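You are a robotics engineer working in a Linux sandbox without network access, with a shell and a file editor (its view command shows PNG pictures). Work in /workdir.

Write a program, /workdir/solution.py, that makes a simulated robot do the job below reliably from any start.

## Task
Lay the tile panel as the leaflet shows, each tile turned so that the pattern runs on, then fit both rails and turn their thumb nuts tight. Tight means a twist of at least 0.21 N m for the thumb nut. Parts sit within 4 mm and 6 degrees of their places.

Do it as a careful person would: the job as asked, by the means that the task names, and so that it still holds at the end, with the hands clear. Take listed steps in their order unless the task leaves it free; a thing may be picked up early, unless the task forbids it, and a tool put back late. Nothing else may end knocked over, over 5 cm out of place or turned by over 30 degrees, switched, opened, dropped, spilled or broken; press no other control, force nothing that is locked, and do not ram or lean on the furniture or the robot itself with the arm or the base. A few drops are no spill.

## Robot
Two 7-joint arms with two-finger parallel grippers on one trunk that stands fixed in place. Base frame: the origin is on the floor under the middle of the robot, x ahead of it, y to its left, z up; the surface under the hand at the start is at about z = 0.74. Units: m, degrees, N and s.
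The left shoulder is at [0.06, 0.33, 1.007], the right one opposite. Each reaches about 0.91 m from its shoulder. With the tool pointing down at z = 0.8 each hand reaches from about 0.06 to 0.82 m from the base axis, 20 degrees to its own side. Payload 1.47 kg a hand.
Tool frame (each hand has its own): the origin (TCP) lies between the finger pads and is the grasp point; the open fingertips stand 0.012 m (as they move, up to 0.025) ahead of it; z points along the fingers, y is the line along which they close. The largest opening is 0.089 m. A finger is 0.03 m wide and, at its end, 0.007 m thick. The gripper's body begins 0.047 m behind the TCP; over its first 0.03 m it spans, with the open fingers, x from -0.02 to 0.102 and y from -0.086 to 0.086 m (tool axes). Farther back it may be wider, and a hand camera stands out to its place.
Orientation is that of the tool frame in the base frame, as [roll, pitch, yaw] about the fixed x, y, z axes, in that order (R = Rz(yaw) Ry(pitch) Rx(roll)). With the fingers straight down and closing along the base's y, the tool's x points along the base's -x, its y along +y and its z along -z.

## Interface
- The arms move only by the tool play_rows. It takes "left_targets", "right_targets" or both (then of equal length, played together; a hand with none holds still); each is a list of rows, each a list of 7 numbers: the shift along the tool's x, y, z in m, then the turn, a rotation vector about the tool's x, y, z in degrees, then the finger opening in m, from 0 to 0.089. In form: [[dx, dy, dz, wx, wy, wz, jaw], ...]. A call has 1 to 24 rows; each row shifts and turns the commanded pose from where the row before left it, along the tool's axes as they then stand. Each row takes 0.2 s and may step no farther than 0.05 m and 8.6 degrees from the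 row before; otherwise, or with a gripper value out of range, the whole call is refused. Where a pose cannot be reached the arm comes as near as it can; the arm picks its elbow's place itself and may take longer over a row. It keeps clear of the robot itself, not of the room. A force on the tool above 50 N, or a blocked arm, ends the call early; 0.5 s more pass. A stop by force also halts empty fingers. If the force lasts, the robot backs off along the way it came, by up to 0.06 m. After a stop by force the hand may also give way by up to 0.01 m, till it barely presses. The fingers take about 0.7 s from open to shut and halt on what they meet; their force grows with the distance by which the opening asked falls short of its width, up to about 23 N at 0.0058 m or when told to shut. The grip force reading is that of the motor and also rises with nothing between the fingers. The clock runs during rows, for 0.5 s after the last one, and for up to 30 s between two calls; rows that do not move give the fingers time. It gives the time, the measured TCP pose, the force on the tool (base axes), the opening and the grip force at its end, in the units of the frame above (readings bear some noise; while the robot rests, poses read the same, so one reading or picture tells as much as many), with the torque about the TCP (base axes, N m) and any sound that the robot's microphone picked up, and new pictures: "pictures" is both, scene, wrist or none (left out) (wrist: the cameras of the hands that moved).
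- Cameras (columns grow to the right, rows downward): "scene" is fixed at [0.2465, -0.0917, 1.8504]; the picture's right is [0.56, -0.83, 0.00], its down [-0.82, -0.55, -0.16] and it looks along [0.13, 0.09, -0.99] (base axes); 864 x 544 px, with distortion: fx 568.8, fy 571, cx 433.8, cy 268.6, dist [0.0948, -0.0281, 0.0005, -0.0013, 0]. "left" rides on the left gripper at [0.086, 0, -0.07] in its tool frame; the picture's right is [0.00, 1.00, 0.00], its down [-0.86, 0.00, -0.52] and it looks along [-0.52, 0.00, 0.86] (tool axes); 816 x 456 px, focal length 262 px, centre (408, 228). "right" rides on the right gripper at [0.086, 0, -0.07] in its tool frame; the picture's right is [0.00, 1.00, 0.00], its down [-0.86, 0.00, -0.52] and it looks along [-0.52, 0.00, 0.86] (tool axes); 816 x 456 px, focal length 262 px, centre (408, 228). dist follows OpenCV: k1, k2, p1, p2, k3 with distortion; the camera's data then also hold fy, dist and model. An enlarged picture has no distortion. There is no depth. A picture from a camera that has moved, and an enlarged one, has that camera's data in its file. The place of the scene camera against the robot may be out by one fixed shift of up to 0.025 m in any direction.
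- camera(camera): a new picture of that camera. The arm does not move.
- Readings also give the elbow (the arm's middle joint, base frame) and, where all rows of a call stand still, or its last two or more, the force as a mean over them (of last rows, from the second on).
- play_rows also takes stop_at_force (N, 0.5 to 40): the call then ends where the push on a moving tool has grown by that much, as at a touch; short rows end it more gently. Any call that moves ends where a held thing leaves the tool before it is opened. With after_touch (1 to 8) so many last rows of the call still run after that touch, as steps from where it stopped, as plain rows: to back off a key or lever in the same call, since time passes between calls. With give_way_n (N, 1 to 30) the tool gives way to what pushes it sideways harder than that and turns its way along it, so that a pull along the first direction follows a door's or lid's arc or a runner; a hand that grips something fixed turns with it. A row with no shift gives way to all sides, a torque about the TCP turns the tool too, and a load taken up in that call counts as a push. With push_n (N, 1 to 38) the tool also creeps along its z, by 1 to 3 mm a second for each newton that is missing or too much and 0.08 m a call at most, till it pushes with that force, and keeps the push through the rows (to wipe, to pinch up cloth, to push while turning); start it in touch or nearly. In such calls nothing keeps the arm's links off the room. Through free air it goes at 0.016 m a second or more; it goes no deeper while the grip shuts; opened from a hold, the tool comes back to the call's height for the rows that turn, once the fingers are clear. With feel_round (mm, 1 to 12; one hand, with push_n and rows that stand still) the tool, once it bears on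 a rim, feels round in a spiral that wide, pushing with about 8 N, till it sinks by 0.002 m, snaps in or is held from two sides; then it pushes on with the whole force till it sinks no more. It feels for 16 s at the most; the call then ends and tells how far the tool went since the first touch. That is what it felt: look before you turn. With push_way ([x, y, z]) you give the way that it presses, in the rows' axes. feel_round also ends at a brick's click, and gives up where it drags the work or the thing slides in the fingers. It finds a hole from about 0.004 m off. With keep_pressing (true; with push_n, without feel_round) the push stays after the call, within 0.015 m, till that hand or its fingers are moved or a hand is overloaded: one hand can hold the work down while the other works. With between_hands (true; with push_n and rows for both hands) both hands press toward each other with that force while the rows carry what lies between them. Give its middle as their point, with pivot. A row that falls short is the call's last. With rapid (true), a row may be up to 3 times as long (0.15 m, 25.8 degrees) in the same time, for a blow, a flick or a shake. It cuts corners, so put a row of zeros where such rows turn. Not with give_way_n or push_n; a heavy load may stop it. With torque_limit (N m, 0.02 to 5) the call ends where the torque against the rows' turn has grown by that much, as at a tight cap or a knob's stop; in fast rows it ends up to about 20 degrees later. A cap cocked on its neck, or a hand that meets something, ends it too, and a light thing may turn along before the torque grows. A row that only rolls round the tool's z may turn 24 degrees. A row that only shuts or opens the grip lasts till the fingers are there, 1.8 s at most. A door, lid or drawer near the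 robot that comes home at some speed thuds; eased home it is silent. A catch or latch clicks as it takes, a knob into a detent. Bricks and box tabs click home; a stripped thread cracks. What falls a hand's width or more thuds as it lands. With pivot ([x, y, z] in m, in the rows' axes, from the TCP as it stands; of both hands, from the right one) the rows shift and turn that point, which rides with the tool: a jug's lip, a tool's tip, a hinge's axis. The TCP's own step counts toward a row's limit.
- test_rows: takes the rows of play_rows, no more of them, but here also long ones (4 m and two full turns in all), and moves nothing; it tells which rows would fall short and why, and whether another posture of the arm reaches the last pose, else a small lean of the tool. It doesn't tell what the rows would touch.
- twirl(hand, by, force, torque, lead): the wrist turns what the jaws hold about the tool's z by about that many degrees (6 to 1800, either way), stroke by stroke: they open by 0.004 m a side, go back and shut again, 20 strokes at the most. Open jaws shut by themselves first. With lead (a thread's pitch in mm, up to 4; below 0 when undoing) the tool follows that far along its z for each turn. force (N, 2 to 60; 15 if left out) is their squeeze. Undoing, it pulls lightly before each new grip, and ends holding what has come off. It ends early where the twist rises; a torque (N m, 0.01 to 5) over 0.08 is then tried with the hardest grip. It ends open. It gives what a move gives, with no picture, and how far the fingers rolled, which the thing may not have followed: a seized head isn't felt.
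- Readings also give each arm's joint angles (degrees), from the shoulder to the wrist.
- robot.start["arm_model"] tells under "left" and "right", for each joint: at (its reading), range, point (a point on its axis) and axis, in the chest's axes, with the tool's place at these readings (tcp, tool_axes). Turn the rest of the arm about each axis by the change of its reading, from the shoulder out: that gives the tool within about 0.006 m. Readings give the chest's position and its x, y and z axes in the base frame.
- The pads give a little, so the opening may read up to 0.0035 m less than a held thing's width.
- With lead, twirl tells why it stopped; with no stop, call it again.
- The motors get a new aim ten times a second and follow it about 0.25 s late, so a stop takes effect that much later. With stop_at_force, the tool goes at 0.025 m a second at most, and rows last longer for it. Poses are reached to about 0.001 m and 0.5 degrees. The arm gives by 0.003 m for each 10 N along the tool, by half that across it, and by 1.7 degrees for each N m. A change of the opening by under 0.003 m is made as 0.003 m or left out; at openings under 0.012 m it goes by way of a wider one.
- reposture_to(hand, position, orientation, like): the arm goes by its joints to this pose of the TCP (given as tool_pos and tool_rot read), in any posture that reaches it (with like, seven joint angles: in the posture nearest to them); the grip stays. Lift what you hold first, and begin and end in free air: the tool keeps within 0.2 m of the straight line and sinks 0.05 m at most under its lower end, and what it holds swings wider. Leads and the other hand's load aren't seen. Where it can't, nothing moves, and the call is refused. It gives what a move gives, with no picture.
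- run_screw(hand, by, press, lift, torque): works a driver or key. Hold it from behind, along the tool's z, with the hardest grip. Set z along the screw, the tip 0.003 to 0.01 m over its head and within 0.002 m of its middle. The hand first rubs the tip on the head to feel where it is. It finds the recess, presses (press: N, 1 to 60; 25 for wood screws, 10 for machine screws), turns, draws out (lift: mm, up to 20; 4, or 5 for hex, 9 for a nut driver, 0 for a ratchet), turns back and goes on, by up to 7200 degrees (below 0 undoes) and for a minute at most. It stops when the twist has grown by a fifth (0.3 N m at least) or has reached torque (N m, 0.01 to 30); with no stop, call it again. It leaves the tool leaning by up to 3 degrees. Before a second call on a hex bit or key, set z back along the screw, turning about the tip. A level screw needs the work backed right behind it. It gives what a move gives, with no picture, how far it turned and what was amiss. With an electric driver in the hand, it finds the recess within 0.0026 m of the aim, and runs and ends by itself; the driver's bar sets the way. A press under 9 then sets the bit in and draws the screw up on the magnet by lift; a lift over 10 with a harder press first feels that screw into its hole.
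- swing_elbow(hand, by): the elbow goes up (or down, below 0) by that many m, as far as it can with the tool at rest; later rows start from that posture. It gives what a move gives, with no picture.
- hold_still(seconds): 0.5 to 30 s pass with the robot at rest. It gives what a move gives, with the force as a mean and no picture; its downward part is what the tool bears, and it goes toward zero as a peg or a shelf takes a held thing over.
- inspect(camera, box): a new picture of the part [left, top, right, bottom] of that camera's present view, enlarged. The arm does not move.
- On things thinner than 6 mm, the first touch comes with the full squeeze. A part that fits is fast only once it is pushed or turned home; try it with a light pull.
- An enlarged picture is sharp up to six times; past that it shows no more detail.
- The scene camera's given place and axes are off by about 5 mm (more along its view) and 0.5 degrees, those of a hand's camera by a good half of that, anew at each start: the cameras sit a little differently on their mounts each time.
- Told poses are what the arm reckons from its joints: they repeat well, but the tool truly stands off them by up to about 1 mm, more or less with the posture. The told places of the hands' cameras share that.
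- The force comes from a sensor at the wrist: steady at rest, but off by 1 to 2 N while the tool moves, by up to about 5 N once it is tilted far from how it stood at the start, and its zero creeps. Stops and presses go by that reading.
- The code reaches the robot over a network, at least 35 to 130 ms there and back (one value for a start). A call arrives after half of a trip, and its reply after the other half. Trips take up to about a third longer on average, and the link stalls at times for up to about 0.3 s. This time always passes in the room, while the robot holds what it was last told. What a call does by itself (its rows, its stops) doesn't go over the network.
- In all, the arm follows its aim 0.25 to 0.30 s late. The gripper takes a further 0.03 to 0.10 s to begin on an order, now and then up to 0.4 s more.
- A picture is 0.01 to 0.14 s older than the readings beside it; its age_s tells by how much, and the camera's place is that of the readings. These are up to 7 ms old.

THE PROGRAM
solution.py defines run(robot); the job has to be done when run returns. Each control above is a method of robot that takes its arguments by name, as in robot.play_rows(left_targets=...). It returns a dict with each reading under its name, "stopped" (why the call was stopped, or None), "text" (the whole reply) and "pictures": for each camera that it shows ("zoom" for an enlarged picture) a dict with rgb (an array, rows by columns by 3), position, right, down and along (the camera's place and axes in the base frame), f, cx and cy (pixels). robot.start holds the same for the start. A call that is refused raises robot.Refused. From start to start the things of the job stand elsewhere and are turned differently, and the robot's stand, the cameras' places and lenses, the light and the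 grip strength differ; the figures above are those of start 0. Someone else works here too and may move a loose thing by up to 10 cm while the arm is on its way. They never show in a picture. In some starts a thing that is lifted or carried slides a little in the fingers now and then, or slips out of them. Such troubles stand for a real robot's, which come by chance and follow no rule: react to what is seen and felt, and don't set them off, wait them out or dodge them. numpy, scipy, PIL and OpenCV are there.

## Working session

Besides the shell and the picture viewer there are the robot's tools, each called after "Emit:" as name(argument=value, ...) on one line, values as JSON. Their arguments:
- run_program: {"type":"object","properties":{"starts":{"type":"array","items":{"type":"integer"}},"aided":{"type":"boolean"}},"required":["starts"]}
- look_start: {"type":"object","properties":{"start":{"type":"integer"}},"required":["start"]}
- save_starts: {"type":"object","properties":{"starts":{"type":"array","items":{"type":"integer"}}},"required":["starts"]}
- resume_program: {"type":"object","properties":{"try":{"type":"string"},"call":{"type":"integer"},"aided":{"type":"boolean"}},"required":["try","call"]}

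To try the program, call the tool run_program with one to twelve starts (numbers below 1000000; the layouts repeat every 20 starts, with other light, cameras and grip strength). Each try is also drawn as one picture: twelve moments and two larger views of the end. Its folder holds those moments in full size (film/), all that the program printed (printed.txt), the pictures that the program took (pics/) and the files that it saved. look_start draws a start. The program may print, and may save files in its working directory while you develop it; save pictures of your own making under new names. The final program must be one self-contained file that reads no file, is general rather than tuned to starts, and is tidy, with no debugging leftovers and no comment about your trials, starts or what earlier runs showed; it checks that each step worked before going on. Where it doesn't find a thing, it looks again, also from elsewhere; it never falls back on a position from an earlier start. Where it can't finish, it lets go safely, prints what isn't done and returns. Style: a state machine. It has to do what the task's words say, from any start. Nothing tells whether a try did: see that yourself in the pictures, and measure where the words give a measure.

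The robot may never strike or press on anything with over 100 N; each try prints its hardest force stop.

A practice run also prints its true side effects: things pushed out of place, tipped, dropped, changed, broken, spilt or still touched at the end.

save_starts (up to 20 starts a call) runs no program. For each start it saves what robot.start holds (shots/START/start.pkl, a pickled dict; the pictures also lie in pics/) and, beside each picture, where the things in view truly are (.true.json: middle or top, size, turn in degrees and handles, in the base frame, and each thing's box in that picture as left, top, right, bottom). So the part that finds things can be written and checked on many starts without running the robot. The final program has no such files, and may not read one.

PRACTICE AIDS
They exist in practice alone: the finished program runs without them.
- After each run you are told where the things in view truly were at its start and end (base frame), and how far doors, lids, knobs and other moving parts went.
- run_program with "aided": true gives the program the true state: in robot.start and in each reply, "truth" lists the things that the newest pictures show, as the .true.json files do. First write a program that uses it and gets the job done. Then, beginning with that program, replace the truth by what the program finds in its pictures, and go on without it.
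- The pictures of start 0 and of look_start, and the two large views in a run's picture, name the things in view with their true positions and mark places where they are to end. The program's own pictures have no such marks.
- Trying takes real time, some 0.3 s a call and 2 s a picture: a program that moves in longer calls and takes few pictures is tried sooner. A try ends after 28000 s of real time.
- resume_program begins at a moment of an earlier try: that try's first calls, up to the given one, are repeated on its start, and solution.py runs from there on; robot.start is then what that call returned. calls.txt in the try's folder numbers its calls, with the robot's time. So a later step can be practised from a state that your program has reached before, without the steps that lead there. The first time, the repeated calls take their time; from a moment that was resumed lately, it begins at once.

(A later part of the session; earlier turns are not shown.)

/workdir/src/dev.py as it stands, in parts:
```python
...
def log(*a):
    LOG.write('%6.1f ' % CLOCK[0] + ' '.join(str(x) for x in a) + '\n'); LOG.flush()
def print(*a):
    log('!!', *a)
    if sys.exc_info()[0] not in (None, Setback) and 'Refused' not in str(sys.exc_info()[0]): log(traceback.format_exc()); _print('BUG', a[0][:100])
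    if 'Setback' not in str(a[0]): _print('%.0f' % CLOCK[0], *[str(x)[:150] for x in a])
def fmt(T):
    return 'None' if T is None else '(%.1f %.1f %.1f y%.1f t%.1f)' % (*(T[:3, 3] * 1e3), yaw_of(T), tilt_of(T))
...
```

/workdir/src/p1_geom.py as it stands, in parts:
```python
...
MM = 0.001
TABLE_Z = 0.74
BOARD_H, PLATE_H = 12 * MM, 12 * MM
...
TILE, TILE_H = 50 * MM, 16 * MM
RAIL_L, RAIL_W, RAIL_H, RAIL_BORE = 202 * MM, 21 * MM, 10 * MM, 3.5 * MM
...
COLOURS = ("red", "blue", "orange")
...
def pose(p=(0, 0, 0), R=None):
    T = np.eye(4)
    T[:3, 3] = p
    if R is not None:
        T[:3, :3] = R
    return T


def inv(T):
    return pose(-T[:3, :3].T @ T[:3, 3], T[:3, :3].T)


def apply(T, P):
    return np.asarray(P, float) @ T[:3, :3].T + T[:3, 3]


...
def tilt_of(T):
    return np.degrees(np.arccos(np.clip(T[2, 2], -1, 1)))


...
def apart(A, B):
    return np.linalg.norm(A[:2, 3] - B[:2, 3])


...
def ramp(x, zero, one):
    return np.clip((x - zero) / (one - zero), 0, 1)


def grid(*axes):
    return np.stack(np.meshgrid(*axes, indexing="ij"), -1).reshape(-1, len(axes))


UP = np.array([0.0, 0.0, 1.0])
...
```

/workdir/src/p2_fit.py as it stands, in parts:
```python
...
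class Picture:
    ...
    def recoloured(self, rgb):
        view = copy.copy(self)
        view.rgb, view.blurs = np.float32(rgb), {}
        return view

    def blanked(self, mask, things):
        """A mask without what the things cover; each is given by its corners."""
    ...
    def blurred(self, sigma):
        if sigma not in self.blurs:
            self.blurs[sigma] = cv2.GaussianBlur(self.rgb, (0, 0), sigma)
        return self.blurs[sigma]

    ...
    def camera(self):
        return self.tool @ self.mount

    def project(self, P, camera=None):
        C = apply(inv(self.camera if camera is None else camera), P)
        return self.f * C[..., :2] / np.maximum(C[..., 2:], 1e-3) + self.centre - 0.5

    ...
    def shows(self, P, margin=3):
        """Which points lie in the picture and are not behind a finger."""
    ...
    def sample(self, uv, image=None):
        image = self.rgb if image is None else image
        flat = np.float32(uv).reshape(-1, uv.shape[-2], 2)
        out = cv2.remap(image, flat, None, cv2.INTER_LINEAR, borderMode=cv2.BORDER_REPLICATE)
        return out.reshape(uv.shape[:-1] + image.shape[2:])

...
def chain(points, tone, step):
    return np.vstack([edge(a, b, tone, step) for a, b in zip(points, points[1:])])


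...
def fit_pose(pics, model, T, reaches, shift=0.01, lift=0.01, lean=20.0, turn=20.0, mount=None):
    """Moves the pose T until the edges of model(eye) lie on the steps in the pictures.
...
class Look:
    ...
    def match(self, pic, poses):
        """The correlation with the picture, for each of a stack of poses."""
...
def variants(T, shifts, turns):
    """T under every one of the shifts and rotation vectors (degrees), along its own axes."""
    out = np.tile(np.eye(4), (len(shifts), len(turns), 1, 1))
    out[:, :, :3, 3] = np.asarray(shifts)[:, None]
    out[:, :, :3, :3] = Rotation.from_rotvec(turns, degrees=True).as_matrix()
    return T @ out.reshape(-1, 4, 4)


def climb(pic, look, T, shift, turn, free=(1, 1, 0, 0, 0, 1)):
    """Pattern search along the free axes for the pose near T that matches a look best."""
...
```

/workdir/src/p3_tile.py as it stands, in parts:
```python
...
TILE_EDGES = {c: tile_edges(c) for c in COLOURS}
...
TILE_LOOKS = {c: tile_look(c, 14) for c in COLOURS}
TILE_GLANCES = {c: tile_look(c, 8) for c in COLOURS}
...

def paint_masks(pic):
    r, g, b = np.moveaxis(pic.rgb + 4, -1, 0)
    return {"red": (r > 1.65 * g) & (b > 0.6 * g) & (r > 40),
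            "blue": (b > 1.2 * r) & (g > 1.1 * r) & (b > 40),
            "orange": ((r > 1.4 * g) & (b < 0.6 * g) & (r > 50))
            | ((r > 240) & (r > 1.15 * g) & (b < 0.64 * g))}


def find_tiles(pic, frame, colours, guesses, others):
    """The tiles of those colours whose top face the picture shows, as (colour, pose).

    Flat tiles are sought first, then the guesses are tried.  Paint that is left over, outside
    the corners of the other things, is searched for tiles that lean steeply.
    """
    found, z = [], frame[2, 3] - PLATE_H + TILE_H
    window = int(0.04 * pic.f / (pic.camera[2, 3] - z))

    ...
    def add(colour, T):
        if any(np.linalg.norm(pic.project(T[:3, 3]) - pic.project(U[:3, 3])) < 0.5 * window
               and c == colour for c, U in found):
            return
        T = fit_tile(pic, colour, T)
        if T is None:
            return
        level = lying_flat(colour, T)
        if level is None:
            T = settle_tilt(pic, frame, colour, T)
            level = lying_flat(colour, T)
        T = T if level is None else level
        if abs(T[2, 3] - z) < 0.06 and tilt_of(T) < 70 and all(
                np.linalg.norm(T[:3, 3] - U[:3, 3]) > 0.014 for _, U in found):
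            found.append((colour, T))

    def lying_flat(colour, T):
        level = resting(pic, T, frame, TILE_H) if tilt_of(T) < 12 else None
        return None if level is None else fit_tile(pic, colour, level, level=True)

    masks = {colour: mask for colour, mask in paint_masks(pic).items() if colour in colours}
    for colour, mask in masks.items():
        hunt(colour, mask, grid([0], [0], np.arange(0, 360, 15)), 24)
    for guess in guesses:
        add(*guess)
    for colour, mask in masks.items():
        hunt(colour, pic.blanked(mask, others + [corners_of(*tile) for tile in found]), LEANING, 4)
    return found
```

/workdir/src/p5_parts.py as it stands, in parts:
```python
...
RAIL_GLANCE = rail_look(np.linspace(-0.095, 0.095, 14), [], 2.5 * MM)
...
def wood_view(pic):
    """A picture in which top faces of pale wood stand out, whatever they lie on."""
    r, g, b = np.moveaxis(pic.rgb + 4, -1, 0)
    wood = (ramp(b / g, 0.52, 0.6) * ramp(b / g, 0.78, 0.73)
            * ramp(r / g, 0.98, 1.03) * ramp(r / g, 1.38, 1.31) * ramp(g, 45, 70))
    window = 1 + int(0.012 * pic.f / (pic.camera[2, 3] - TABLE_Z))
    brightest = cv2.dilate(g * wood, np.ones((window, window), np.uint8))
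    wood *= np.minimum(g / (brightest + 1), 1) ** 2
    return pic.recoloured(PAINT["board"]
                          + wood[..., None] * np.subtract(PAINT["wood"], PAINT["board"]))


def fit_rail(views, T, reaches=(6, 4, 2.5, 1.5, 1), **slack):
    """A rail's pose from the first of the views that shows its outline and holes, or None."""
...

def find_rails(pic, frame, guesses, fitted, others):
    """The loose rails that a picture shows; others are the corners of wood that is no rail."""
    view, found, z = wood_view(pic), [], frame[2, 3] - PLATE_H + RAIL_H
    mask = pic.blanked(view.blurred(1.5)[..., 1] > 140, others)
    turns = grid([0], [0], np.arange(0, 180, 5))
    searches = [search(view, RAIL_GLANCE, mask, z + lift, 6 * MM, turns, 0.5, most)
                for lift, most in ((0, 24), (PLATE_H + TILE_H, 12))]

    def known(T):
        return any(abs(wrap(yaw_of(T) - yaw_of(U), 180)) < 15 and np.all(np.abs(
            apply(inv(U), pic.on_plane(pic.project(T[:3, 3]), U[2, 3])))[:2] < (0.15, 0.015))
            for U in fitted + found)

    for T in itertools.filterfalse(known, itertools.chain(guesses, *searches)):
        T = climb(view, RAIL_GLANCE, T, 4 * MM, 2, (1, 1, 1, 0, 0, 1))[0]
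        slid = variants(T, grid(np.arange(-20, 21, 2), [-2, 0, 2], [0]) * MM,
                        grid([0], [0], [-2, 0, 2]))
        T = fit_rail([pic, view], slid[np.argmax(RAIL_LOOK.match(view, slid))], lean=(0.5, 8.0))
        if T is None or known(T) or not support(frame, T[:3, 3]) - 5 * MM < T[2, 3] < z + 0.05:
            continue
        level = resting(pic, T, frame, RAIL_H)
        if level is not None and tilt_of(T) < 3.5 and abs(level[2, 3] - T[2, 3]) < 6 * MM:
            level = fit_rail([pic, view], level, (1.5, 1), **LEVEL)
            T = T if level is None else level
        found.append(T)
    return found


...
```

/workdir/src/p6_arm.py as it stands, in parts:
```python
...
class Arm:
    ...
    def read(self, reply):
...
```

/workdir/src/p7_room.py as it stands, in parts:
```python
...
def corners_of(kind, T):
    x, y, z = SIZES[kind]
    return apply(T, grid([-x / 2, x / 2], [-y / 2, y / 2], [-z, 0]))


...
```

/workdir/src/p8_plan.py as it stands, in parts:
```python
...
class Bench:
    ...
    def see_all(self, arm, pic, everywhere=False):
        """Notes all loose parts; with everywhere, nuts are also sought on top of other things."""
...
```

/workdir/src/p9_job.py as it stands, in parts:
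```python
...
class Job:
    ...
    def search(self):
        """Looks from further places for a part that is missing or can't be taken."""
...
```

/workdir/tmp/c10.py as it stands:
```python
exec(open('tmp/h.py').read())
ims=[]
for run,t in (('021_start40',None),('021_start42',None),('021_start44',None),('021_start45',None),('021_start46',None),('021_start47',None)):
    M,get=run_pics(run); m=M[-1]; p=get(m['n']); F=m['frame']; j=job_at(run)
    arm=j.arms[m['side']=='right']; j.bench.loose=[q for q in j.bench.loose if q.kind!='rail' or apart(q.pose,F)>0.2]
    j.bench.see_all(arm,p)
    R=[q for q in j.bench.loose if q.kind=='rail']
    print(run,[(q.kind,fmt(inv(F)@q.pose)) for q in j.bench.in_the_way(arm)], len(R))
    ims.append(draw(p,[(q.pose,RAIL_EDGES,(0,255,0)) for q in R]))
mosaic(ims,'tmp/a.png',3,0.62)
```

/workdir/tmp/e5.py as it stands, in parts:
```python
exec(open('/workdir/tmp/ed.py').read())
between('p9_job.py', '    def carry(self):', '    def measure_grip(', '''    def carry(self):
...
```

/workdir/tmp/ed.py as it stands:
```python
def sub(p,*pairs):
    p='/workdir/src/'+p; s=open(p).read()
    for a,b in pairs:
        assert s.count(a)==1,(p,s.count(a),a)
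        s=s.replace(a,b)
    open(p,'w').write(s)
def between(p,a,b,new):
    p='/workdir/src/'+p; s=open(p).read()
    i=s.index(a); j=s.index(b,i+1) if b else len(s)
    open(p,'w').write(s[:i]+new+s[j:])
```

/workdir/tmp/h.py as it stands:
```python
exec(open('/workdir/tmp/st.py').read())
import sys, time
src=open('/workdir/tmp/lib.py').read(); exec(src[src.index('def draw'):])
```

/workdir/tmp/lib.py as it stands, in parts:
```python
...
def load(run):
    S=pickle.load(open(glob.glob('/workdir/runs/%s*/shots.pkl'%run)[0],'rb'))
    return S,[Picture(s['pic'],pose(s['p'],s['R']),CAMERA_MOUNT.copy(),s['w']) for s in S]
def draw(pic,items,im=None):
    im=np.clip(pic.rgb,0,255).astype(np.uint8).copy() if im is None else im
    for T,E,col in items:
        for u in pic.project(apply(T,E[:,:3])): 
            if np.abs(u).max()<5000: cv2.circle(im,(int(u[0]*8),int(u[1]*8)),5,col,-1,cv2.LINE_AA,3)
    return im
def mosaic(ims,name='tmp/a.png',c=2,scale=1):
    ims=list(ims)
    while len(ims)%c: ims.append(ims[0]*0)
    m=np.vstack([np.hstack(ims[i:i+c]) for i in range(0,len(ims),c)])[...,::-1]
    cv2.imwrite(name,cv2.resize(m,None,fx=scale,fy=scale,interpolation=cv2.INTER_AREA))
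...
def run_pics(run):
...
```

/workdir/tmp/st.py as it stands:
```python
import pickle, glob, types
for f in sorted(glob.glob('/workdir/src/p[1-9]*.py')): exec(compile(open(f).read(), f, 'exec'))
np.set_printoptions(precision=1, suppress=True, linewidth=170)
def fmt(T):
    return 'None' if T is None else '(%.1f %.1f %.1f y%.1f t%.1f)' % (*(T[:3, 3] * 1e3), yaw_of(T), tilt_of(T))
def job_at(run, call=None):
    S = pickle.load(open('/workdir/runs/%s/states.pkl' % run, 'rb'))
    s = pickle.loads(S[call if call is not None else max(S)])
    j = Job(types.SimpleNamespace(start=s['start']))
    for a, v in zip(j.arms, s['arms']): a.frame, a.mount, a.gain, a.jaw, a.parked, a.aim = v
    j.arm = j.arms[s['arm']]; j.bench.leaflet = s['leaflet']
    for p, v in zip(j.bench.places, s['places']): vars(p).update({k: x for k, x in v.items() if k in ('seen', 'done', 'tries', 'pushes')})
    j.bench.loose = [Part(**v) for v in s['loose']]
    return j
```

View /workdir/tmp/a.png

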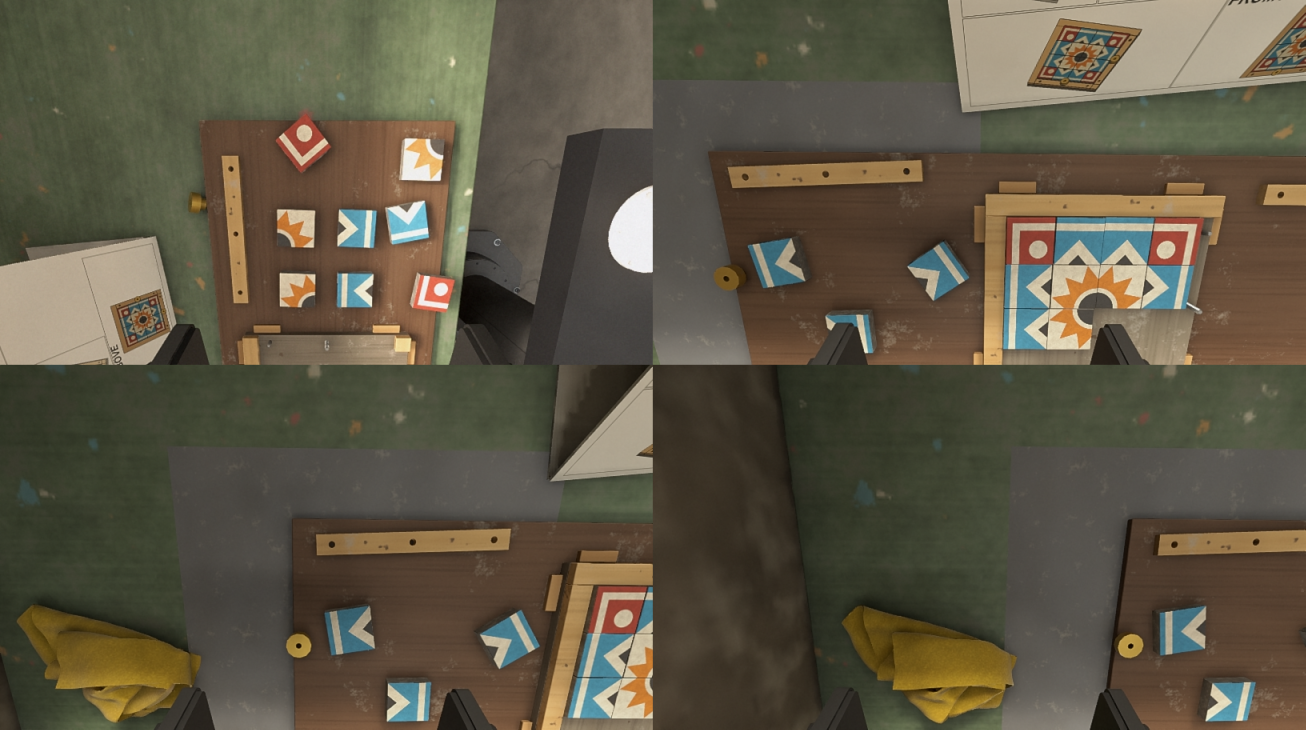

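```bash
cd /workdir && cat > tmp/c16.py <<'E'
exec(open('tmp/h.py').read())
tot=miss=false=0; t0=time.time(); npic=0
for run in sys.argv[1:]:
    M,get=run_pics(run)
    for m in M:
        if m['frame'] is None or m['f']>420 or not m['truth']: continue
        F=m['frame']
        T=[(t['name'].split()[1],np.array(t['centre'])) for t in m['truth'] if 'tile' in t.get('name','') and 'centre' in t]
        loose=[(c,p) for c,p in T if np.abs(apply(inv(F),p)[:2]).max()>0.1]
        try: pic=get(m['n'])
        except Exception: continue
        vis=[(c,p) for c,p in loose if pic.shows(p+grid([-.033,.033],[-.033,.033],[.008])).all() and np.linalg.norm(p[:2]-pic.camera[:2,3])<0.3]
        if not vis or pic.camera[2,3]<TABLE_Z+0.2 or (len(vis)<3 and apart(F,pic.tool)<0.15): continue
        laid=[corners_of('red',pose(p+8*MM*UP,F[:3,:3])) for c,p in T if np.abs(apply(inv(F),p)[:2]).max()<0.1]
        found=find_tiles(pic,F,COLOURS,[],laid); npic+=1
        mid=[(c,apply(U,[0,0,-.008]),U) for c,U in found]
        for c,p in vis:
            tot+=1
            if not any(c==k and np.linalg.norm(q-p)<0.012 for k,q,_ in mid): miss+=1; print(run,m['n'],'MISS',c,(p*1e3).round(),pic.project(p).round())
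        for k,q,U in mid:
            if np.abs(apply(inv(F),q)[:2]).max()>0.125 and not any(c==k and np.linalg.norm(q-p)<0.012 for c,p in T): false+=1; print(run,m['n'],'FALSE',k,fmt(U),pic.project(q).round())
print(sys.argv[1:],'pics',npic,'tiles',tot,'miss',miss,'false',false,'%.1f s/pic'%((time.time()-t0)/max(npic,1)))
E
ls runs | grep -E '^(021|022)' | OMP_NUM_THREADS=1 timeout 560 xargs -P 2 -n1 python tmp/c16.py > tmp/c16.out 2>&1; grep -c . tmp/c16.out; cut -c1-130 tmp/c16.out | head -70
```

```text
96
['021_start40'] pics 29 tiles 137 miss 0 false 0 0.8 s/pic
021_start41 200 MISS red [527. 247. 771.] [397. 238.]
021_start41 203 MISS red [527. 247. 771.] [221. 234.]
021_start41 203 MISS blue [500. 301. 760.] [162. 269.]
021_start41 229 MISS red [527. 247. 771.] [223. 232.]
021_start41 229 MISS blue [500. 301. 760.] [164. 267.]
021_start41 257 MISS red [527. 247. 771.] [199. 233.]
021_start41 257 MISS blue [500. 301. 760.] [143. 269.]
021_start41 257 MISS blue [571. 296. 760.] [132. 172.]
021_start41 371 MISS red [527. 247. 771.] [199. 232.]
021_start41 453 MISS red [528. 247. 770.] [199. 233.]
021_start41 583 MISS red [493. 233. 775.] [243. 280.]
021_start41 610 MISS red [493. 233. 775.] [244. 281.]
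['021_start41'] pics 30 tiles 145 miss 12 false 0 0.9 s/pic
021_start42 79 MISS orange [488. 145. 760.] [375. 360.]
021_start42 94 MISS orange [488. 145. 760.] [425. 299.]
021_start42 121 MISS orange [488. 145. 760.] [176. 282.]
021_start42 121 FALSE red (426.3 175.7 767.1 y-60.2 t0.5) [151. 356.]
021_start42 218 FALSE red (426.7 175.7 767.2 y-60.3 t0.6) [152. 356.]
021_start42 268 FALSE red (426.4 175.8 766.7 y-60.3 t0.7) [150. 356.]
021_start42 376 FALSE red (426.5 175.9 767.0 y-60.3 t0.6) [153. 357.]
021_start42 402 FALSE red (426.5 175.8 766.8 y-60.3 t0.5) [152. 356.]
021_start42 412 FALSE red (426.2 175.7 767.1 y-60.2 t0.6) [152. 357.]
['021_start42'] pics 21 tiles 105 miss 3 false 6 0.8 s/pic
['021_start44'] pics 8 tiles 36 miss 0 false 0 0.6 s/pic
['021_start45'] pics 30 tiles 139 miss 0 false 0 0.7 s/pic
021_start43 74 MISS orange [ 299. -334.  756.] [533. 136.]
021_start43 106 MISS orange [448. 296. 760.] [164. 204.]
021_start43 132 MISS orange [448. 296. 760.] [163. 203.]
021_start43 147 MISS orange [448. 296. 760.] [163. 204.]
021_start43 188 MISS orange [448. 296. 760.] [163. 204.]
021_start43 216 MISS orange [448. 296. 760.] [126. 205.]
021_start43 243 MISS orange [448. 296. 760.] [125. 205.]
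021_start43 272 MISS orange [448. 296. 760.] [165. 204.]
021_start43 275 MISS orange [448. 296. 760.] [165. 204.]
021_start43 301 MISS orange [448. 296. 760.] [166. 204.]
021_start43 304 MISS orange [448. 296. 760.] [166. 204.]
021_start43 325 MISS orange [448. 297. 760.] [464. 260.]
021_start43 328 MISS orange [448. 297. 760.] [162. 205.]
021_start43 343 MISS orange [448. 297. 760.] [452. 147.]
021_start43 346 MISS orange [448. 297. 760.] [163. 205.]
021_start43 346 MISS red [440. 257. 772.] [209. 216.]
021_start43 372 MISS orange [448. 297. 760.] [161. 203.]
021_start43 400 MISS orange [448. 297. 760.] [125. 204.]
021_start43 428 MISS orange [448. 297. 760.] [163. 204.]
021_start43 473 MISS orange [448. 297. 760.] [161. 204.]
021_start43 494 MISS orange [448. 297. 760.] [414.  87.]
021_start43 497 MISS orange [448. 297. 760.] [162. 203.]
021_start43 512 MISS orange [448. 297. 760.] [502. 162.]
021_start43 515 MISS orange [448. 297. 760.] [162. 204.]
021_start43 541 MISS orange [448. 297. 760.] [162. 205.]
021_start43 544 MISS orange [448. 297. 760.] [325.  69.]
021_start43 554 MISS orange [448. 297. 760.] [337. 356.]
021_start43 564 MISS orange [448. 297. 760.] [654.  71.]
021_start43 569 MISS orange [ 299. -335.  756.] [468. 266.]
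021_start43 574 MISS orange [448. 297. 760.] [609. 360.]
021_start43 589 MISS orange [ 299. -335.  756.] [235. 265.]
021_start43 604 MISS orange [448. 297. 760.] [561. 145.]
021_start43 614 MISS orange [448. 297. 760.] [272. 142.]
021_start43 647 MISS orange [448. 297. 760.] [123. 205.]
021_start43 675 MISS orange [448. 297. 760.] [163. 204.]
021_start43 678 MISS orange [448. 297. 760.] [323.  69.]
021_start43 688 MISS orange [448. 297. 760.] [335. 356.]
021_start43 698 MISS orange [448. 297. 760.] [654.  74.]
021_start43 708 MISS orange [448. 297. 760.] [610. 359.]
021_start43 738 MISS orange [448. 297. 760.] [562. 146.]
021_start43 748 MISS orange [448. 297. 760.] [273. 144.]
['021_start43'] pics 56 tiles 213 miss 41 false 0 0.7 s/pic
021_start47 108 FALSE red (465.5 238.7 767.5 y-22.9 t0.0) [ 27. 173.]
021_start47 136 FALSE orange (485.5 -341.4 768.7 y-151.5 t1.0) [789. 147.]
```

```bash
cd /workdir && tail -n +70 tmp/c16.out | cut -c1-110; cat > tmp/c17.py <<'E'
exec(open('tmp/h.py').read())
import re
ims=[]; seen=set()
for l in open('tmp/c16.out'):
    g=re.match(r'(\S+) (\d+) (MISS|FALSE) (\w+) (.*)\[\s*(-?\d+)\.\s+(-?\d+)\.\]',l)
    if not g: continue
    key=(g[1],g[3],g[4],re.sub(r'\d\b','',g[5].replace('.',' '))[:10])
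    if key in seen: continue
    seen.add(key)
    M,get=run_pics(g[1]); p=get(int(g[2])); u,v=int(g[6]),int(g[7])
    im=cv2.copyMakeBorder(np.ascontiguousarray(p.raw),70,70,70,70,0)[v:v+140,u:u+140].copy(); im=cv2.resize(im,None,fx=1.5,fy=1.5)
    cv2.putText(im,'%s %s %s %s'%(g[1][-2:],g[2],g[3][0],g[4]),(2,16),0,.55,(255,255,255),1); ims.append(im)
mosaic(ims,'tmp/a.png',7,1)
E
python tmp/c17.py
```

```text
021_start47 136 FALSE orange (485.5 -341.4 768.7 y-151.5 t1.0) [789. 147.]
021_start47 162 FALSE orange (485.4 -341.1 769.0 y-151.7 t1.0) [787. 147.]
021_start47 188 FALSE orange (485.5 -341.6 768.1 y-151.5 t1.0) [789. 148.]
021_start47 244 FALSE orange (485.5 -341.9 768.5 y-151.5 t1.1) [789. 147.]
['021_start47'] pics 16 tiles 60 miss 0 false 5 0.8 s/pic
021_start46 94 FALSE red (460.4 133.5 774.2 y-89.5 t27.3) [373. 230.]
021_start46 97 MISS blue [340. 177. 760.] [212. 400.]
021_start46 202 MISS red [ 439. -427.  758.] [717. 113.]
021_start46 237 MISS red [ 439. -427.  758.] [720. 113.]
['021_start46'] pics 27 tiles 133 miss 3 false 1 0.7 s/pic
022_start60 283 MISS blue [ 488. -195.  760.] [437. 190.]
022_start60 286 MISS blue [ 488. -195.  760.] [643. 285.]
['022_start60'] pics 14 tiles 63 miss 2 false 0 0.8 s/pic
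['022_start61'] pics 18 tiles 67 miss 0 false 0 0.7 s/pic
['022_start63'] pics 9 tiles 48 miss 0 false 0 0.7 s/pic
022_start62 74 MISS orange [ 406. -421.  760.] [527. 199.]
022_start62 74 FALSE red (355.5 -235.3 761.9 y85.2 t47.1) [559. 371.]
022_start62 417 MISS orange [ 406. -421.  760.] [694. 259.]
022_start62 417 FALSE red (569.7 -453.9 766.0 y-51.1 t0.3) [781.  33.]
022_start62 452 MISS orange [ 426. -331.  760.] [417. 195.]
['022_start62'] pics 27 tiles 87 miss 3 false 2 0.6 s/pic
['022_start64'] pics 9 tiles 47 miss 0 false 0 0.8 s/pic
['022_start65'] pics 20 tiles 89 miss 0 false 0 0.7 s/pic
['022_start66'] pics 14 tiles 60 miss 0 false 0 0.7 s/pic
022_start67 37 FALSE orange (316.5 -409.3 766.2 y-141.2 t2.2) [691. 381.]
022_start67 132 FALSE red (466.7 239.3 766.8 y-22.9 t0.3) [ 32. 178.]
['022_start67'] pics 11 tiles 48 miss 0 false 2 0.8 s/pic
```

View /workdir/tmp/a.png

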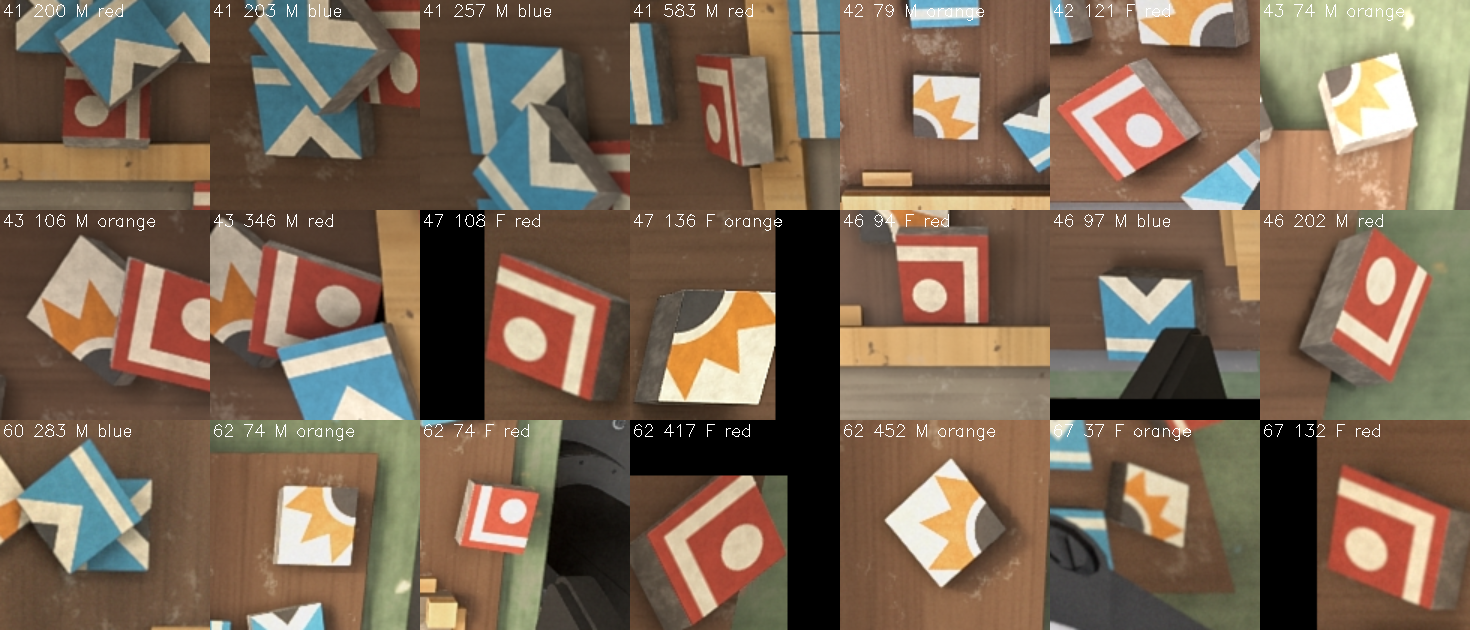

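```bash
cd /workdir && cat > tmp/c18.py <<'E'
exec(open('tmp/h.py').read())
for run,n,xy in (('021_start42',79,(488,145)),('021_start43',74,(299,-334)),('021_start43',569,(299,-334)),('022_start62',74,(406,-421)),('022_start62',417,(406,-421)),('022_start62',452,(426,-331))):
    M,get=run_pics(run); pic=get(n); F=pic.m['frame']
    z=F[2,3]-PLATE_H+TILE_H; c=np.r_[np.array(xy)*MM,z]
    tries=variants(pose(c),grid(np.arange(-6,7,2),np.arange(-6,7,2),[0])*MM,grid([0],[0],np.arange(0,360,5)))
    s=TILE_GLANCES['orange'].match(pic,tries); T=tries[np.argmax(s)]
    U,m=climb(pic,TILE_LOOKS['orange'],T,2*MM,6,(1,)*6)
    U,ag,_=fit_pose([pic],lambda e:TILE_EDGES['orange'],U,np.array([2.5,1.5,1,.7])*MM,lift=.02)
    col=pic.sample(pic.project(apply(U,grid([-.004,0,.004],[-.004,0,.004],[0])-[.003,.003,0])))+4
    window = int(0.04 * pic.f / (pic.camera[2, 3] - z)); mask=cv2.blur(np.float32(paint_masks(pic)['orange']),(window,window))
    print(run,n,'glance %.2f look %.2f agree %.2f'%(s.max(),m,ag),fmt(U),'col',col.mean(0),(col.mean(0)/col.mean(0)[1]).round(2).tolist(),'gain',pic.gain.round(2).tolist(),'mask %.2f'%pic.sample(pic.project(U[None,:3,3]),mask)[0],pic.raw.max((0,1)))
E
python tmp/c18.py
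```

```text
021_start42 79 glance 0.96 look 0.97 agree 1.00 (488.8 145.9 768.2 y-1.9 t0.8) col [233.3 170.4  96.6] [1.3700000047683716, 1.0, 0.5699999928474426] gain [1.0, 1.0, 0.9800000190734863] mask 0.06 [255 241 255]
021_start43 74 glance 0.81 look 0.93 agree 1.00 (298.3 -337.2 762.5 y105.2 t15.9) col [248.8 228.4 146.4] [1.090000033378601, 1.0, 0.6399999856948853] gain [0.9599999785423279, 1.0, 1.0399999618530273] mask 0.00 [255 255 255]
021_start43 569 glance 0.90 look 0.94 agree 1.00 (298.6 -336.9 763.1 y104.5 t16.3) col [248.7 215.1 144. ] [1.159999966621399, 1.0, 0.6700000166893005] gain [0.9599999785423279, 1.0, 1.0399999618530273] mask 0.01 [255 255 248]
022_start62 74 glance 0.94 look 0.96 agree 1.00 (406.7 -420.2 767.8 y-1.0 t1.0) col [237.  189.4 118.1] [1.25, 1.0, 0.6200000047683716] gain [0.9800000190734863, 1.0, 1.059999942779541] mask 0.01 [255 247 252]
022_start62 417 glance 0.96 look 0.96 agree 1.00 (406.3 -421.0 767.2 y-0.6 t0.6) col [232.6 186.8 116.2] [1.25, 1.0, 0.6200000047683716] gain [0.9800000190734863, 1.0, 1.059999942779541] mask 0.00 [255 240 238]
022_start62 452 glance 0.98 look 0.97 agree 1.00 (425.8 -330.8 768.3 y-49.3 t9.3) col [238.4 185.3 110.9] [1.2899999618530273, 1.0, 0.6000000238418579] gain [0.9800000190734863, 1.0, 1.059999942779541] mask 0.07 [255 247 248]
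```

```bash
cd /workdir && python - <<'E'
exec(open('tmp/ed.py').read())
between('p3_tile.py','def paint_masks','def find_tiles','''def paint_masks(pic, window):
    """Where each paint may be; in strong light orange pales to the hue of wood, beside white."""
    r, g, b = np.moveaxis(pic.rgb + 4, -1, 0)
    white = cv2.dilate(np.uint8((b > 0.82 * g) & (g > 190)), np.ones((window // 2,) * 2, np.uint8))
    return {"red": (r > (1.65 - 0.25 * ramp(r, 200, 245)) * g) & (b > 0.6 * g) & (r > 40),
            "blue": (b > (1.2 - 0.1 * ramp(b, 200, 245)) * r) & (g > 1.1 * r) & (b > 40),
            "orange": ((r > 1.4 * g) & (b < 0.62 * g) & (r > 50))
            | ((r > 200) & (b < 0.74 * g) & (white > 0))}


''')
sub('p3_tile.py',("paint_masks(pic).items() if colour in colours}","paint_masks(pic, window).items()\n             if colour in colours}"),
("""        if abs(T[2, 3] - z) < 0.06 and tilt_of(T) < 70 and all(
                np.linalg.norm(T[:3, 3] - U[:3, 3]) > 0.014 for _, U in found):
""","""        if abs(T[2, 3] - z) < 0.06 and tilt_of(T) < 70 and not any(
                np.all(np.abs(apply(inv(U), T[:3, 3])) < (TILE / 2, TILE / 2, 0.012))
                for _, U in found):
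"""))
E
cat > tmp/c19.py <<'E'
exec(open('tmp/h.py').read())
import re
mode=sys.argv[1]
f={'raw':lambda x:x,'soft2':lambda x:255*(1-(1-x/255)**2),'soft3':lambda x:255*(1-(1-x/255)**3),'lin':lambda x:np.minimum(255,x*1.7),'dark':lambda x:x*0.45}[mode]
tot=miss=false=0; t0=time.time(); npic=0
for run in ['021_start%d'%i for i in range(40,48)]+['022_start%d'%i for i in range(60,68)]:
    M,get=run_pics(run); L=open('runs/%s/log.txt'%run).read(); n=int(re.search(r'#(\d+) survey',L).group(1))
    for m in [m for m in M if m['n']>n][:2]:
        F=m['frame']; pic=get(m['n']); pic.rgb=np.float32(f(np.minimum(pic.rgb/pic.gain,255))*pic.gain)
        T=[(t['name'].split()[1],np.array(t['centre'])) for t in m['truth'] if 'tile' in t.get('name','') and 'centre' in t]
        vis=[(c,p) for c,p in T if pic.shows(p+grid([-.033,.033],[-.033,.033],[.008])).all()]
        found=find_tiles(pic,F,COLOURS,[],[]); npic+=1
        mid=[(c,apply(U,[0,0,-.008]),U) for c,U in found]
        for c,p in vis:
            tot+=1
            if not any(c==k and np.linalg.norm(q-p)<0.012 for k,q,_ in mid): miss+=1; print(run,m['n'],'MISS',c,(p*1e3).round(),pic.project(p).round())
        for k,q,U in mid:
            if not any(c==k and np.linalg.norm(q-p)<0.012 for c,p in T): false+=1; print(run,m['n'],'FALSE',k,fmt(U),pic.project(q).round())
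print(mode,'pics',npic,'tiles',tot,'miss',miss,'false',false,'%.1f s/pic'%((time.time()-t0)/max(npic,1)))
E
echo raw soft2 soft3 lin dark | OMP_NUM_THREADS=1 timeout 560 xargs -P 2 -n1 sh -c 'python tmp/c19.py $0 | tail -9' 2>&1 | cut -c1-120
```

```text
021_start43 74 MISS red [ 308. -107.  760.] [509. 353.]
021_start43 74 MISS orange [ 299. -334.  756.] [533. 136.]
022_start62 74 MISS orange [ 406. -421.  760.] [527. 199.]
022_start66 74 MISS red [ 346. -219.  760.] [522. 341.]
022_start66 74 MISS orange [ 324. -382.  760.] [555. 189.]
soft2 pics 32 tiles 250 miss 5 false 0 0.4 s/pic
raw pics 32 tiles 250 miss 0 false 0 0.5 s/pic
022_start66 74 MISS orange [ 324. -382.  760.] [555. 189.]
022_start66 74 MISS orange [ 523. -325.  760.] [363. 246.]
022_start66 74 MISS orange [ 539. -228.  760.] [352. 334.]
022_start66 74 MISS red [ 439. -427.  758.] [444. 142.]
022_start67 74 MISS red [ 256. -231.  758.] [552. 373.]
022_start67 74 MISS orange [ 335. -404.  760.] [494. 220.]
022_start67 74 MISS red [ 420. -453.  760.] [414. 170.]
022_start67 79 MISS red [306. 233. 760.] [300. 286.]
soft3 pics 32 tiles 250 miss 34 false 0 0.4 s/pic
022_start62 74 MISS red [ 376. -240.  760.] [539. 365.]
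022_start63 74 MISS red [ 308. -107.  760.] [514. 349.]
022_start63 74 MISS blue [ 272. -222.  760.] [555. 246.]
022_start63 79 MISS blue [341. 554. 754.] [320. 116.]
022_start63 79 FALSE blue (339.7 558.6 749.4 y57.3 t15.2) [321. 117.]
022_start66 74 MISS red [ 346. -219.  760.] [522. 341.]
022_start66 74 MISS blue [ 334. -305.  760.] [539. 265.]
022_start66 74 MISS orange [ 324. -382.  760.] [555. 189.]
lin pics 32 tiles 250 miss 13 false 1 0.7 s/pic
021_start42 79 MISS orange [488. 145. 760.] [375. 360.]
021_start43 74 MISS orange [ 299. -334.  756.] [533. 136.]
021_start43 74 MISS orange [ 395. -329.  758.] [438. 141.]
021_start43 74 MISS orange [470. -95. 760.] [368. 363.]
022_start62 74 MISS orange [ 406. -421.  760.] [527. 199.]
022_start63 74 MISS orange [ 299. -334.  756.] [537. 132.]
022_start66 74 MISS orange [ 324. -382.  760.] [555. 189.]
dark pics 32 tiles 250 miss 7 false 0 0.5 s/pic
```

```bash
cd /workdir && cat > tmp/c20.py <<'E'
exec(open('tmp/h.py').read())
import re
mode=sys.argv[1]
f={'raw':lambda x:x,'soft1.5':lambda x:255*(1-(1-x/255)**1.5),'soft2':lambda x:255*(1-(1-x/255)**2),'soft3':lambda x:255*(1-(1-x/255)**3),'lin':lambda x:np.minimum(255,x*1.5),'dark':lambda x:x*0.5}[mode]
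out=[]
for run in ['021_start%d'%i for i in range(40,48)]+['022_start%d'%i for i in range(60,68)]+['019_start%d'%i for i in (0,21,22,3,24,25,26,27)]:
    M,get=run_pics(run); L=open('runs/%s/log.txt'%run).read(); n=int(re.search(r'#(\d+) survey',L).group(1))
    S=pickle.load(open('runs/%s/states.pkl'%run,'rb')); j=job_at(run,min(S)); j.bench.loose=[]
    for m in [m for m in M if m['n']>n][:2]:
        pic=get(m['n']); pic.rgb=np.float32(f(np.minimum(pic.rgb/pic.gain,255))*pic.gain)
        j.bench.see_all(j.arms[m['side']=='right'],pic)
    c=[sum(p.kind in k for p in j.bench.loose) for k in (COLOURS,['rail'],['nut'])]
    if c!=[16,2,2]: out.append('%s:%s'%(run[9:],c))
print(mode,' '.join(out))
E
echo raw soft1.5 soft2 lin dark | OMP_NUM_THREADS=1 timeout 560 xargs -P 2 -n1 python tmp/c20.py 2>&1 | cut -c1-600
```

```text
soft1.5 43:[15, 1, 2] 63:[16, 1, 1] 65:[16, 1, 2] 66:[16, 2, 1] 67:[16, 1, 2] 21:[16, 1, 2] 24:[16, 1, 2] 25:[16, 1, 1] 27:[16, 1, 2]
raw 25:[16, 2, 1]
soft2 40:[16, 1, 2] 41:[16, 1, 2] 43:[14, 1, 2] 45:[16, 1, 2] 46:[16, 0, 1] 47:[16, 1, 2] 60:[16, 1, 2] 62:[15, 2, 3] 63:[16, 0, 1] 64:[16, 0, 1] 65:[16, 1, 1] 66:[14, 1, 1] 67:[16, 1, 1] 0:[16, 1, 2] 21:[16, 0, 2] 22:[16, 0, 2] 3:[16, 1, 2] 24:[16, 1, 1] 25:[16, 0, 1] 26:[16, 1, 2] 27:[16, 0, 1]
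lin 43:[13, 1, 2] 46:[16, 2, 1] 60:[16, 1, 2] 63:[16, 1, 1] 64:[16, 1, 2] 65:[16, 1, 2] 66:[15, 1, 1] 67:[16, 1, 2] 0:[16, 1, 2] 21:[16, 1, 2] 24:[16, 1, 2] 25:[16, 0, 1] 26:[16, 1, 2] 27:[16, 1, 1]
dark 42:[15, 1, 2] 43:[13, 2, 2] 46:[16, 2, 1] 62:[15, 2, 2] 63:[15, 2, 2] 64:[16, 2, 1] 65:[16, 2, 1] 66:[15, 2, 1] 67:[16, 2, 1] 22:[15, 2, 2] 24:[16, 2, 1] 25:[14, 2, 1] 27:[16, 2, 1]
```

```bash
cd /workdir && sed -n '/^def find_rails/,/^def leaflet_look/p' tmp/src_019/p5_parts.py | head -24; cat > tmp/c21.py <<'E'
exec(open('tmp/h.py').read())
import re
f=lambda x:255*(1-(1-x/255)**1.7)
ims=[]
for run,k in (('021_start43',0),('022_start65',0),('019_start21',0),('019_start25',0),('019_start25',1),('022_start64',1)):
    M,get=run_pics(run); L=open('runs/%s/log.txt'%run).read(); n=int(re.search(r'#(\d+) survey',L).group(1))
    m=[m for m in M if m['n']>n][k]; pic=get(m['n']); R=find_rails(pic,m['frame'],[],[],[])
    pts=[apply(T,grid(np.linspace(-.07,.07,8),[-.005,.005],[0])) for T in R]
    c0=[np.median(pic.sample(pic.project(P)),0) for P in pts]
    pic=pic.recoloured(np.float32(f(np.minimum(pic.rgb/pic.gain,255))*pic.gain))
    c1=[np.median(pic.sample(pic.project(P)),0) for P in pts]
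    print(run,[(c.round().tolist(),(c/c[1]).round(2).tolist()[::2]) for c in np.float64(c0+c1)],len(find_rails(pic,m['frame'],[],[],[])))
    ims+=[draw(pic,[]),draw(wood_view(pic),[])]
mosaic(ims,'tmp/a.png',4,0.45)
E
python tmp/c21.py
```

```text
def find_rails(pic, frame):
    """The rails that a picture shows."""
    r, g, b = np.moveaxis(pic.blurred(1.5) + 4, -1, 0)
    wood = (r > g) & (r < 1.42 * g) & (b > 0.52 * g) & (b < 0.74 * g) & (g > np.median(g))
    found, z = [], frame[2, 3] - PLATE_H + RAIL_H
    for T in search(pic, RAIL_LOOK, wood, z, 6 * MM, np.arange(0, 180, 5), 0.5):
        if any(np.all(np.abs(apply(inv(U), T[:3, 3]))[:2] < (0.15, 0.015)) for U in found):
            continue
        T = fit_rail(pic, climb(pic, RAIL_LOOK, T, 4 * MM, 2, (1, 1, 1, 0, 0, 1))[0],
                     lean=(0.5, 8.0))
        if T is None or abs(T[2, 3] - z) > 0.05:
            continue
        level = resting(pic, T, frame, RAIL_H)
        if level is not None and tilt_of(T) < 3.5 and abs(level[2, 3] - T[2, 3]) < 6 * MM:
            level = fit_rail(pic, level, (1.5, 1), **LEVEL)
            T = T if level is None else level
        found.append(T)
    return found


def leaflet_look():
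021_start43 [([246.0, 206.0, 143.0], [1.19, 0.69]), ([246.0, 240.0, 195.0], [1.03, 0.81])] 0
022_start65 [([218.0, 185.0, 129.0], [1.18, 0.7]), ([243.0, 227.0, 180.0], [1.07, 0.79])] 0
019_start21 [([251.0, 217.0, 153.0], [1.16, 0.71]), ([260.0, 245.0, 203.0], [1.06, 0.83])] 0
019_start25 [([261.0, 246.0, 174.0], [1.06, 0.71]), ([261.0, 254.0, 221.0], [1.03, 0.87])] 0
019_start25 [([228.0, 181.0, 122.0], [1.26, 0.67]), ([244.0, 224.0, 173.0], [1.09, 0.77])] 0
022_start64 [([209.0, 165.0, 109.0], [1.27, 0.66]), ([239.0, 211.0, 157.0], [1.13, 0.74])] 1
```

View /workdir/tmp/a.png

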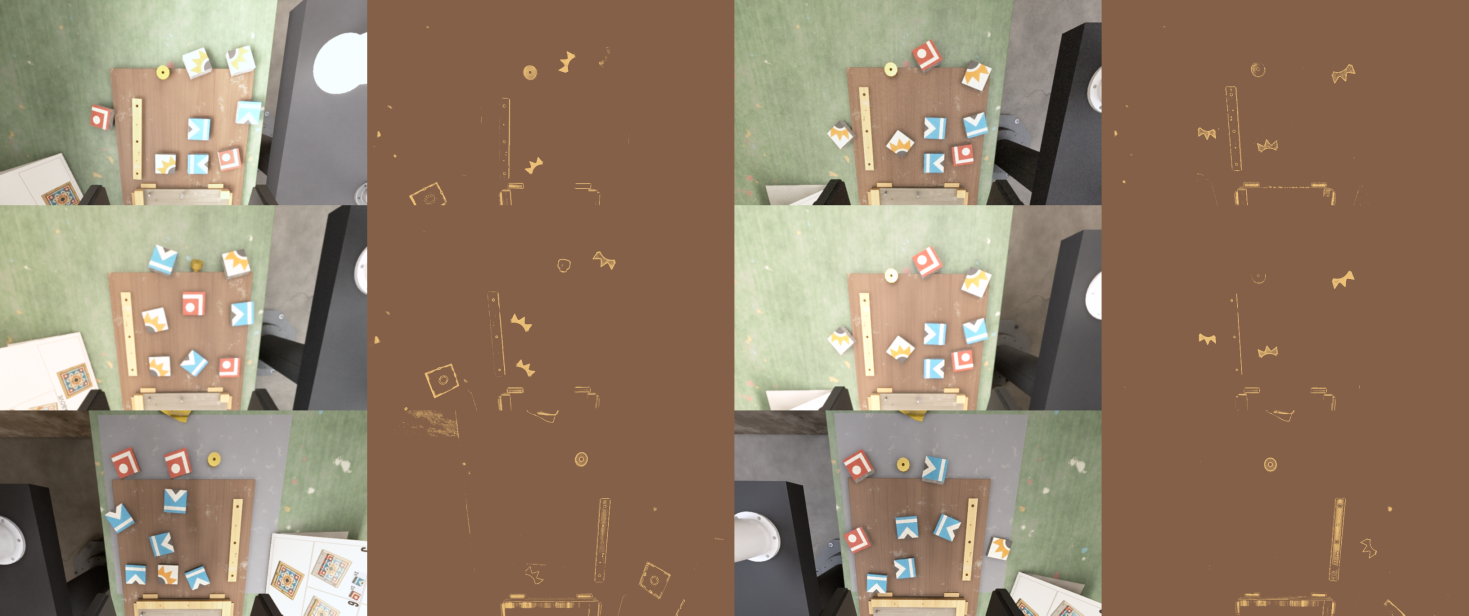

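```bash
cd /workdir && python - <<'E'
exec(open('tmp/ed.py').read())
sub('p5_parts.py',("ramp(b / g, 0.78, 0.73)\n","ramp(b / g - 0.08 * ramp(g, 190, 240), 0.78, 0.73)\n"))
between('p5_parts.py','def find_rails','    def known','''def find_rails(pic, frame, guesses, fitted, others):
    """The loose rails that a picture shows; others are the corners of things that are none.

    On the dark board a rail is told by its brightness, on top of the tiles by its hue.
    """
    wood, found, z = wood_view(pic), [], frame[2, 3] - PLATE_H + RAIL_H
    green, window = pic.blurred(1.5)[..., 1], int(0.03 * pic.f / (pic.camera[2, 3] - z))
    bright = pic.blanked(green > 1.3 * cv2.erode(green, np.ones((window, window), np.uint8)), others)
    wooden = wood.blurred(1.5)[..., 1] > 140
    tries = [(wood, T) for T in guesses]
    for view, mask, lift in ((pic, bright, 0), (wood, wooden, 0), (wood, wooden, PLATE_H + TILE_H)):
        tries += [(view, T) for T in search(view, RAIL_GLANCE, mask, z + lift, 6 * MM,
                                            grid([0], [0], np.arange(0, 180, 5)), 0.5, 16)]

''')
sub('p5_parts.py',("""    for T in itertools.filterfalse(known, itertools.chain(guesses, *searches)):
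""","""    for view, T in tries:
        if known(T):
            continue
"""),("fit_rail([pic, view], slid","fit_rail([pic, wood], slid"),("fit_rail([pic, view], level","fit_rail([pic, wood], level"),
("    wooden = wood.blurred(1.5)[..., 1] > 140\n","    wooden = pic.blanked(wood.blurred(1.5)[..., 1] > 140, fixed)\n"),
("def find_rails(pic, frame, guesses, fitted, others):\n    \"\"\"The loose rails that a picture shows; others are the corners of things that are none.","def find_rails(pic, frame, guesses, fitted, fixed):\n    \"\"\"The loose rails that a picture shows; fixed are the corners of wood that is none."),
("np.uint8)), others)\n    wooden","np.uint8)), fixed)\n    wooden"))
E
python tmp/c10.py; echo raw soft1.5 soft2 lin | OMP_NUM_THREADS=1 timeout 560 xargs -P 2 -n1 python tmp/c20.py 2>&1 | cut -c1-600
```

```text
021_start40 [('rail', '(14.1 138.0 17.7 y101.8 t11.3)')] 2
021_start42 [('rail', '(-52.4 67.7 25.4 y90.6 t0.5)')] 2
021_start44 [('rail', '(-39.1 86.0 25.8 y89.8 t0.1)')] 2
021_start45 [('rail', '(45.0 -174.6 0.4 y27.1 t3.0)'), ('rail', '(23.3 -44.7 26.5 y47.3 t0.1)')] 3
021_start46 [('rail', '(20.3 -141.1 10.6 y11.7 t6.9)'), ('rail', '(30.0 -23.1 26.6 y61.5 t0.1)')] 3
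021_start47 [('rail', '(-77.1 100.6 26.3 y45.5 t0.3)')] 1
raw 25:[16, 2, 1]
soft1.5 43:[15, 2, 2] 63:[16, 2, 1] 66:[16, 2, 1] 25:[16, 2, 1]
soft2 43:[14, 2, 2] 46:[16, 2, 1] 62:[15, 2, 3] 63:[16, 2, 1] 64:[16, 2, 1] 65:[16, 2, 1] 66:[14, 2, 1] 67:[16, 2, 1] 24:[16, 2, 1] 25:[16, 2, 1] 27:[16, 2, 1]
lin 43:[13, 2, 2] 46:[16, 2, 1] 63:[16, 2, 1] 64:[16, 2, 1] 65:[16, 2, 1] 66:[15, 2, 1] 21:[16, 1, 2] 25:[16, 1, 1] 27:[16, 2, 1]
```

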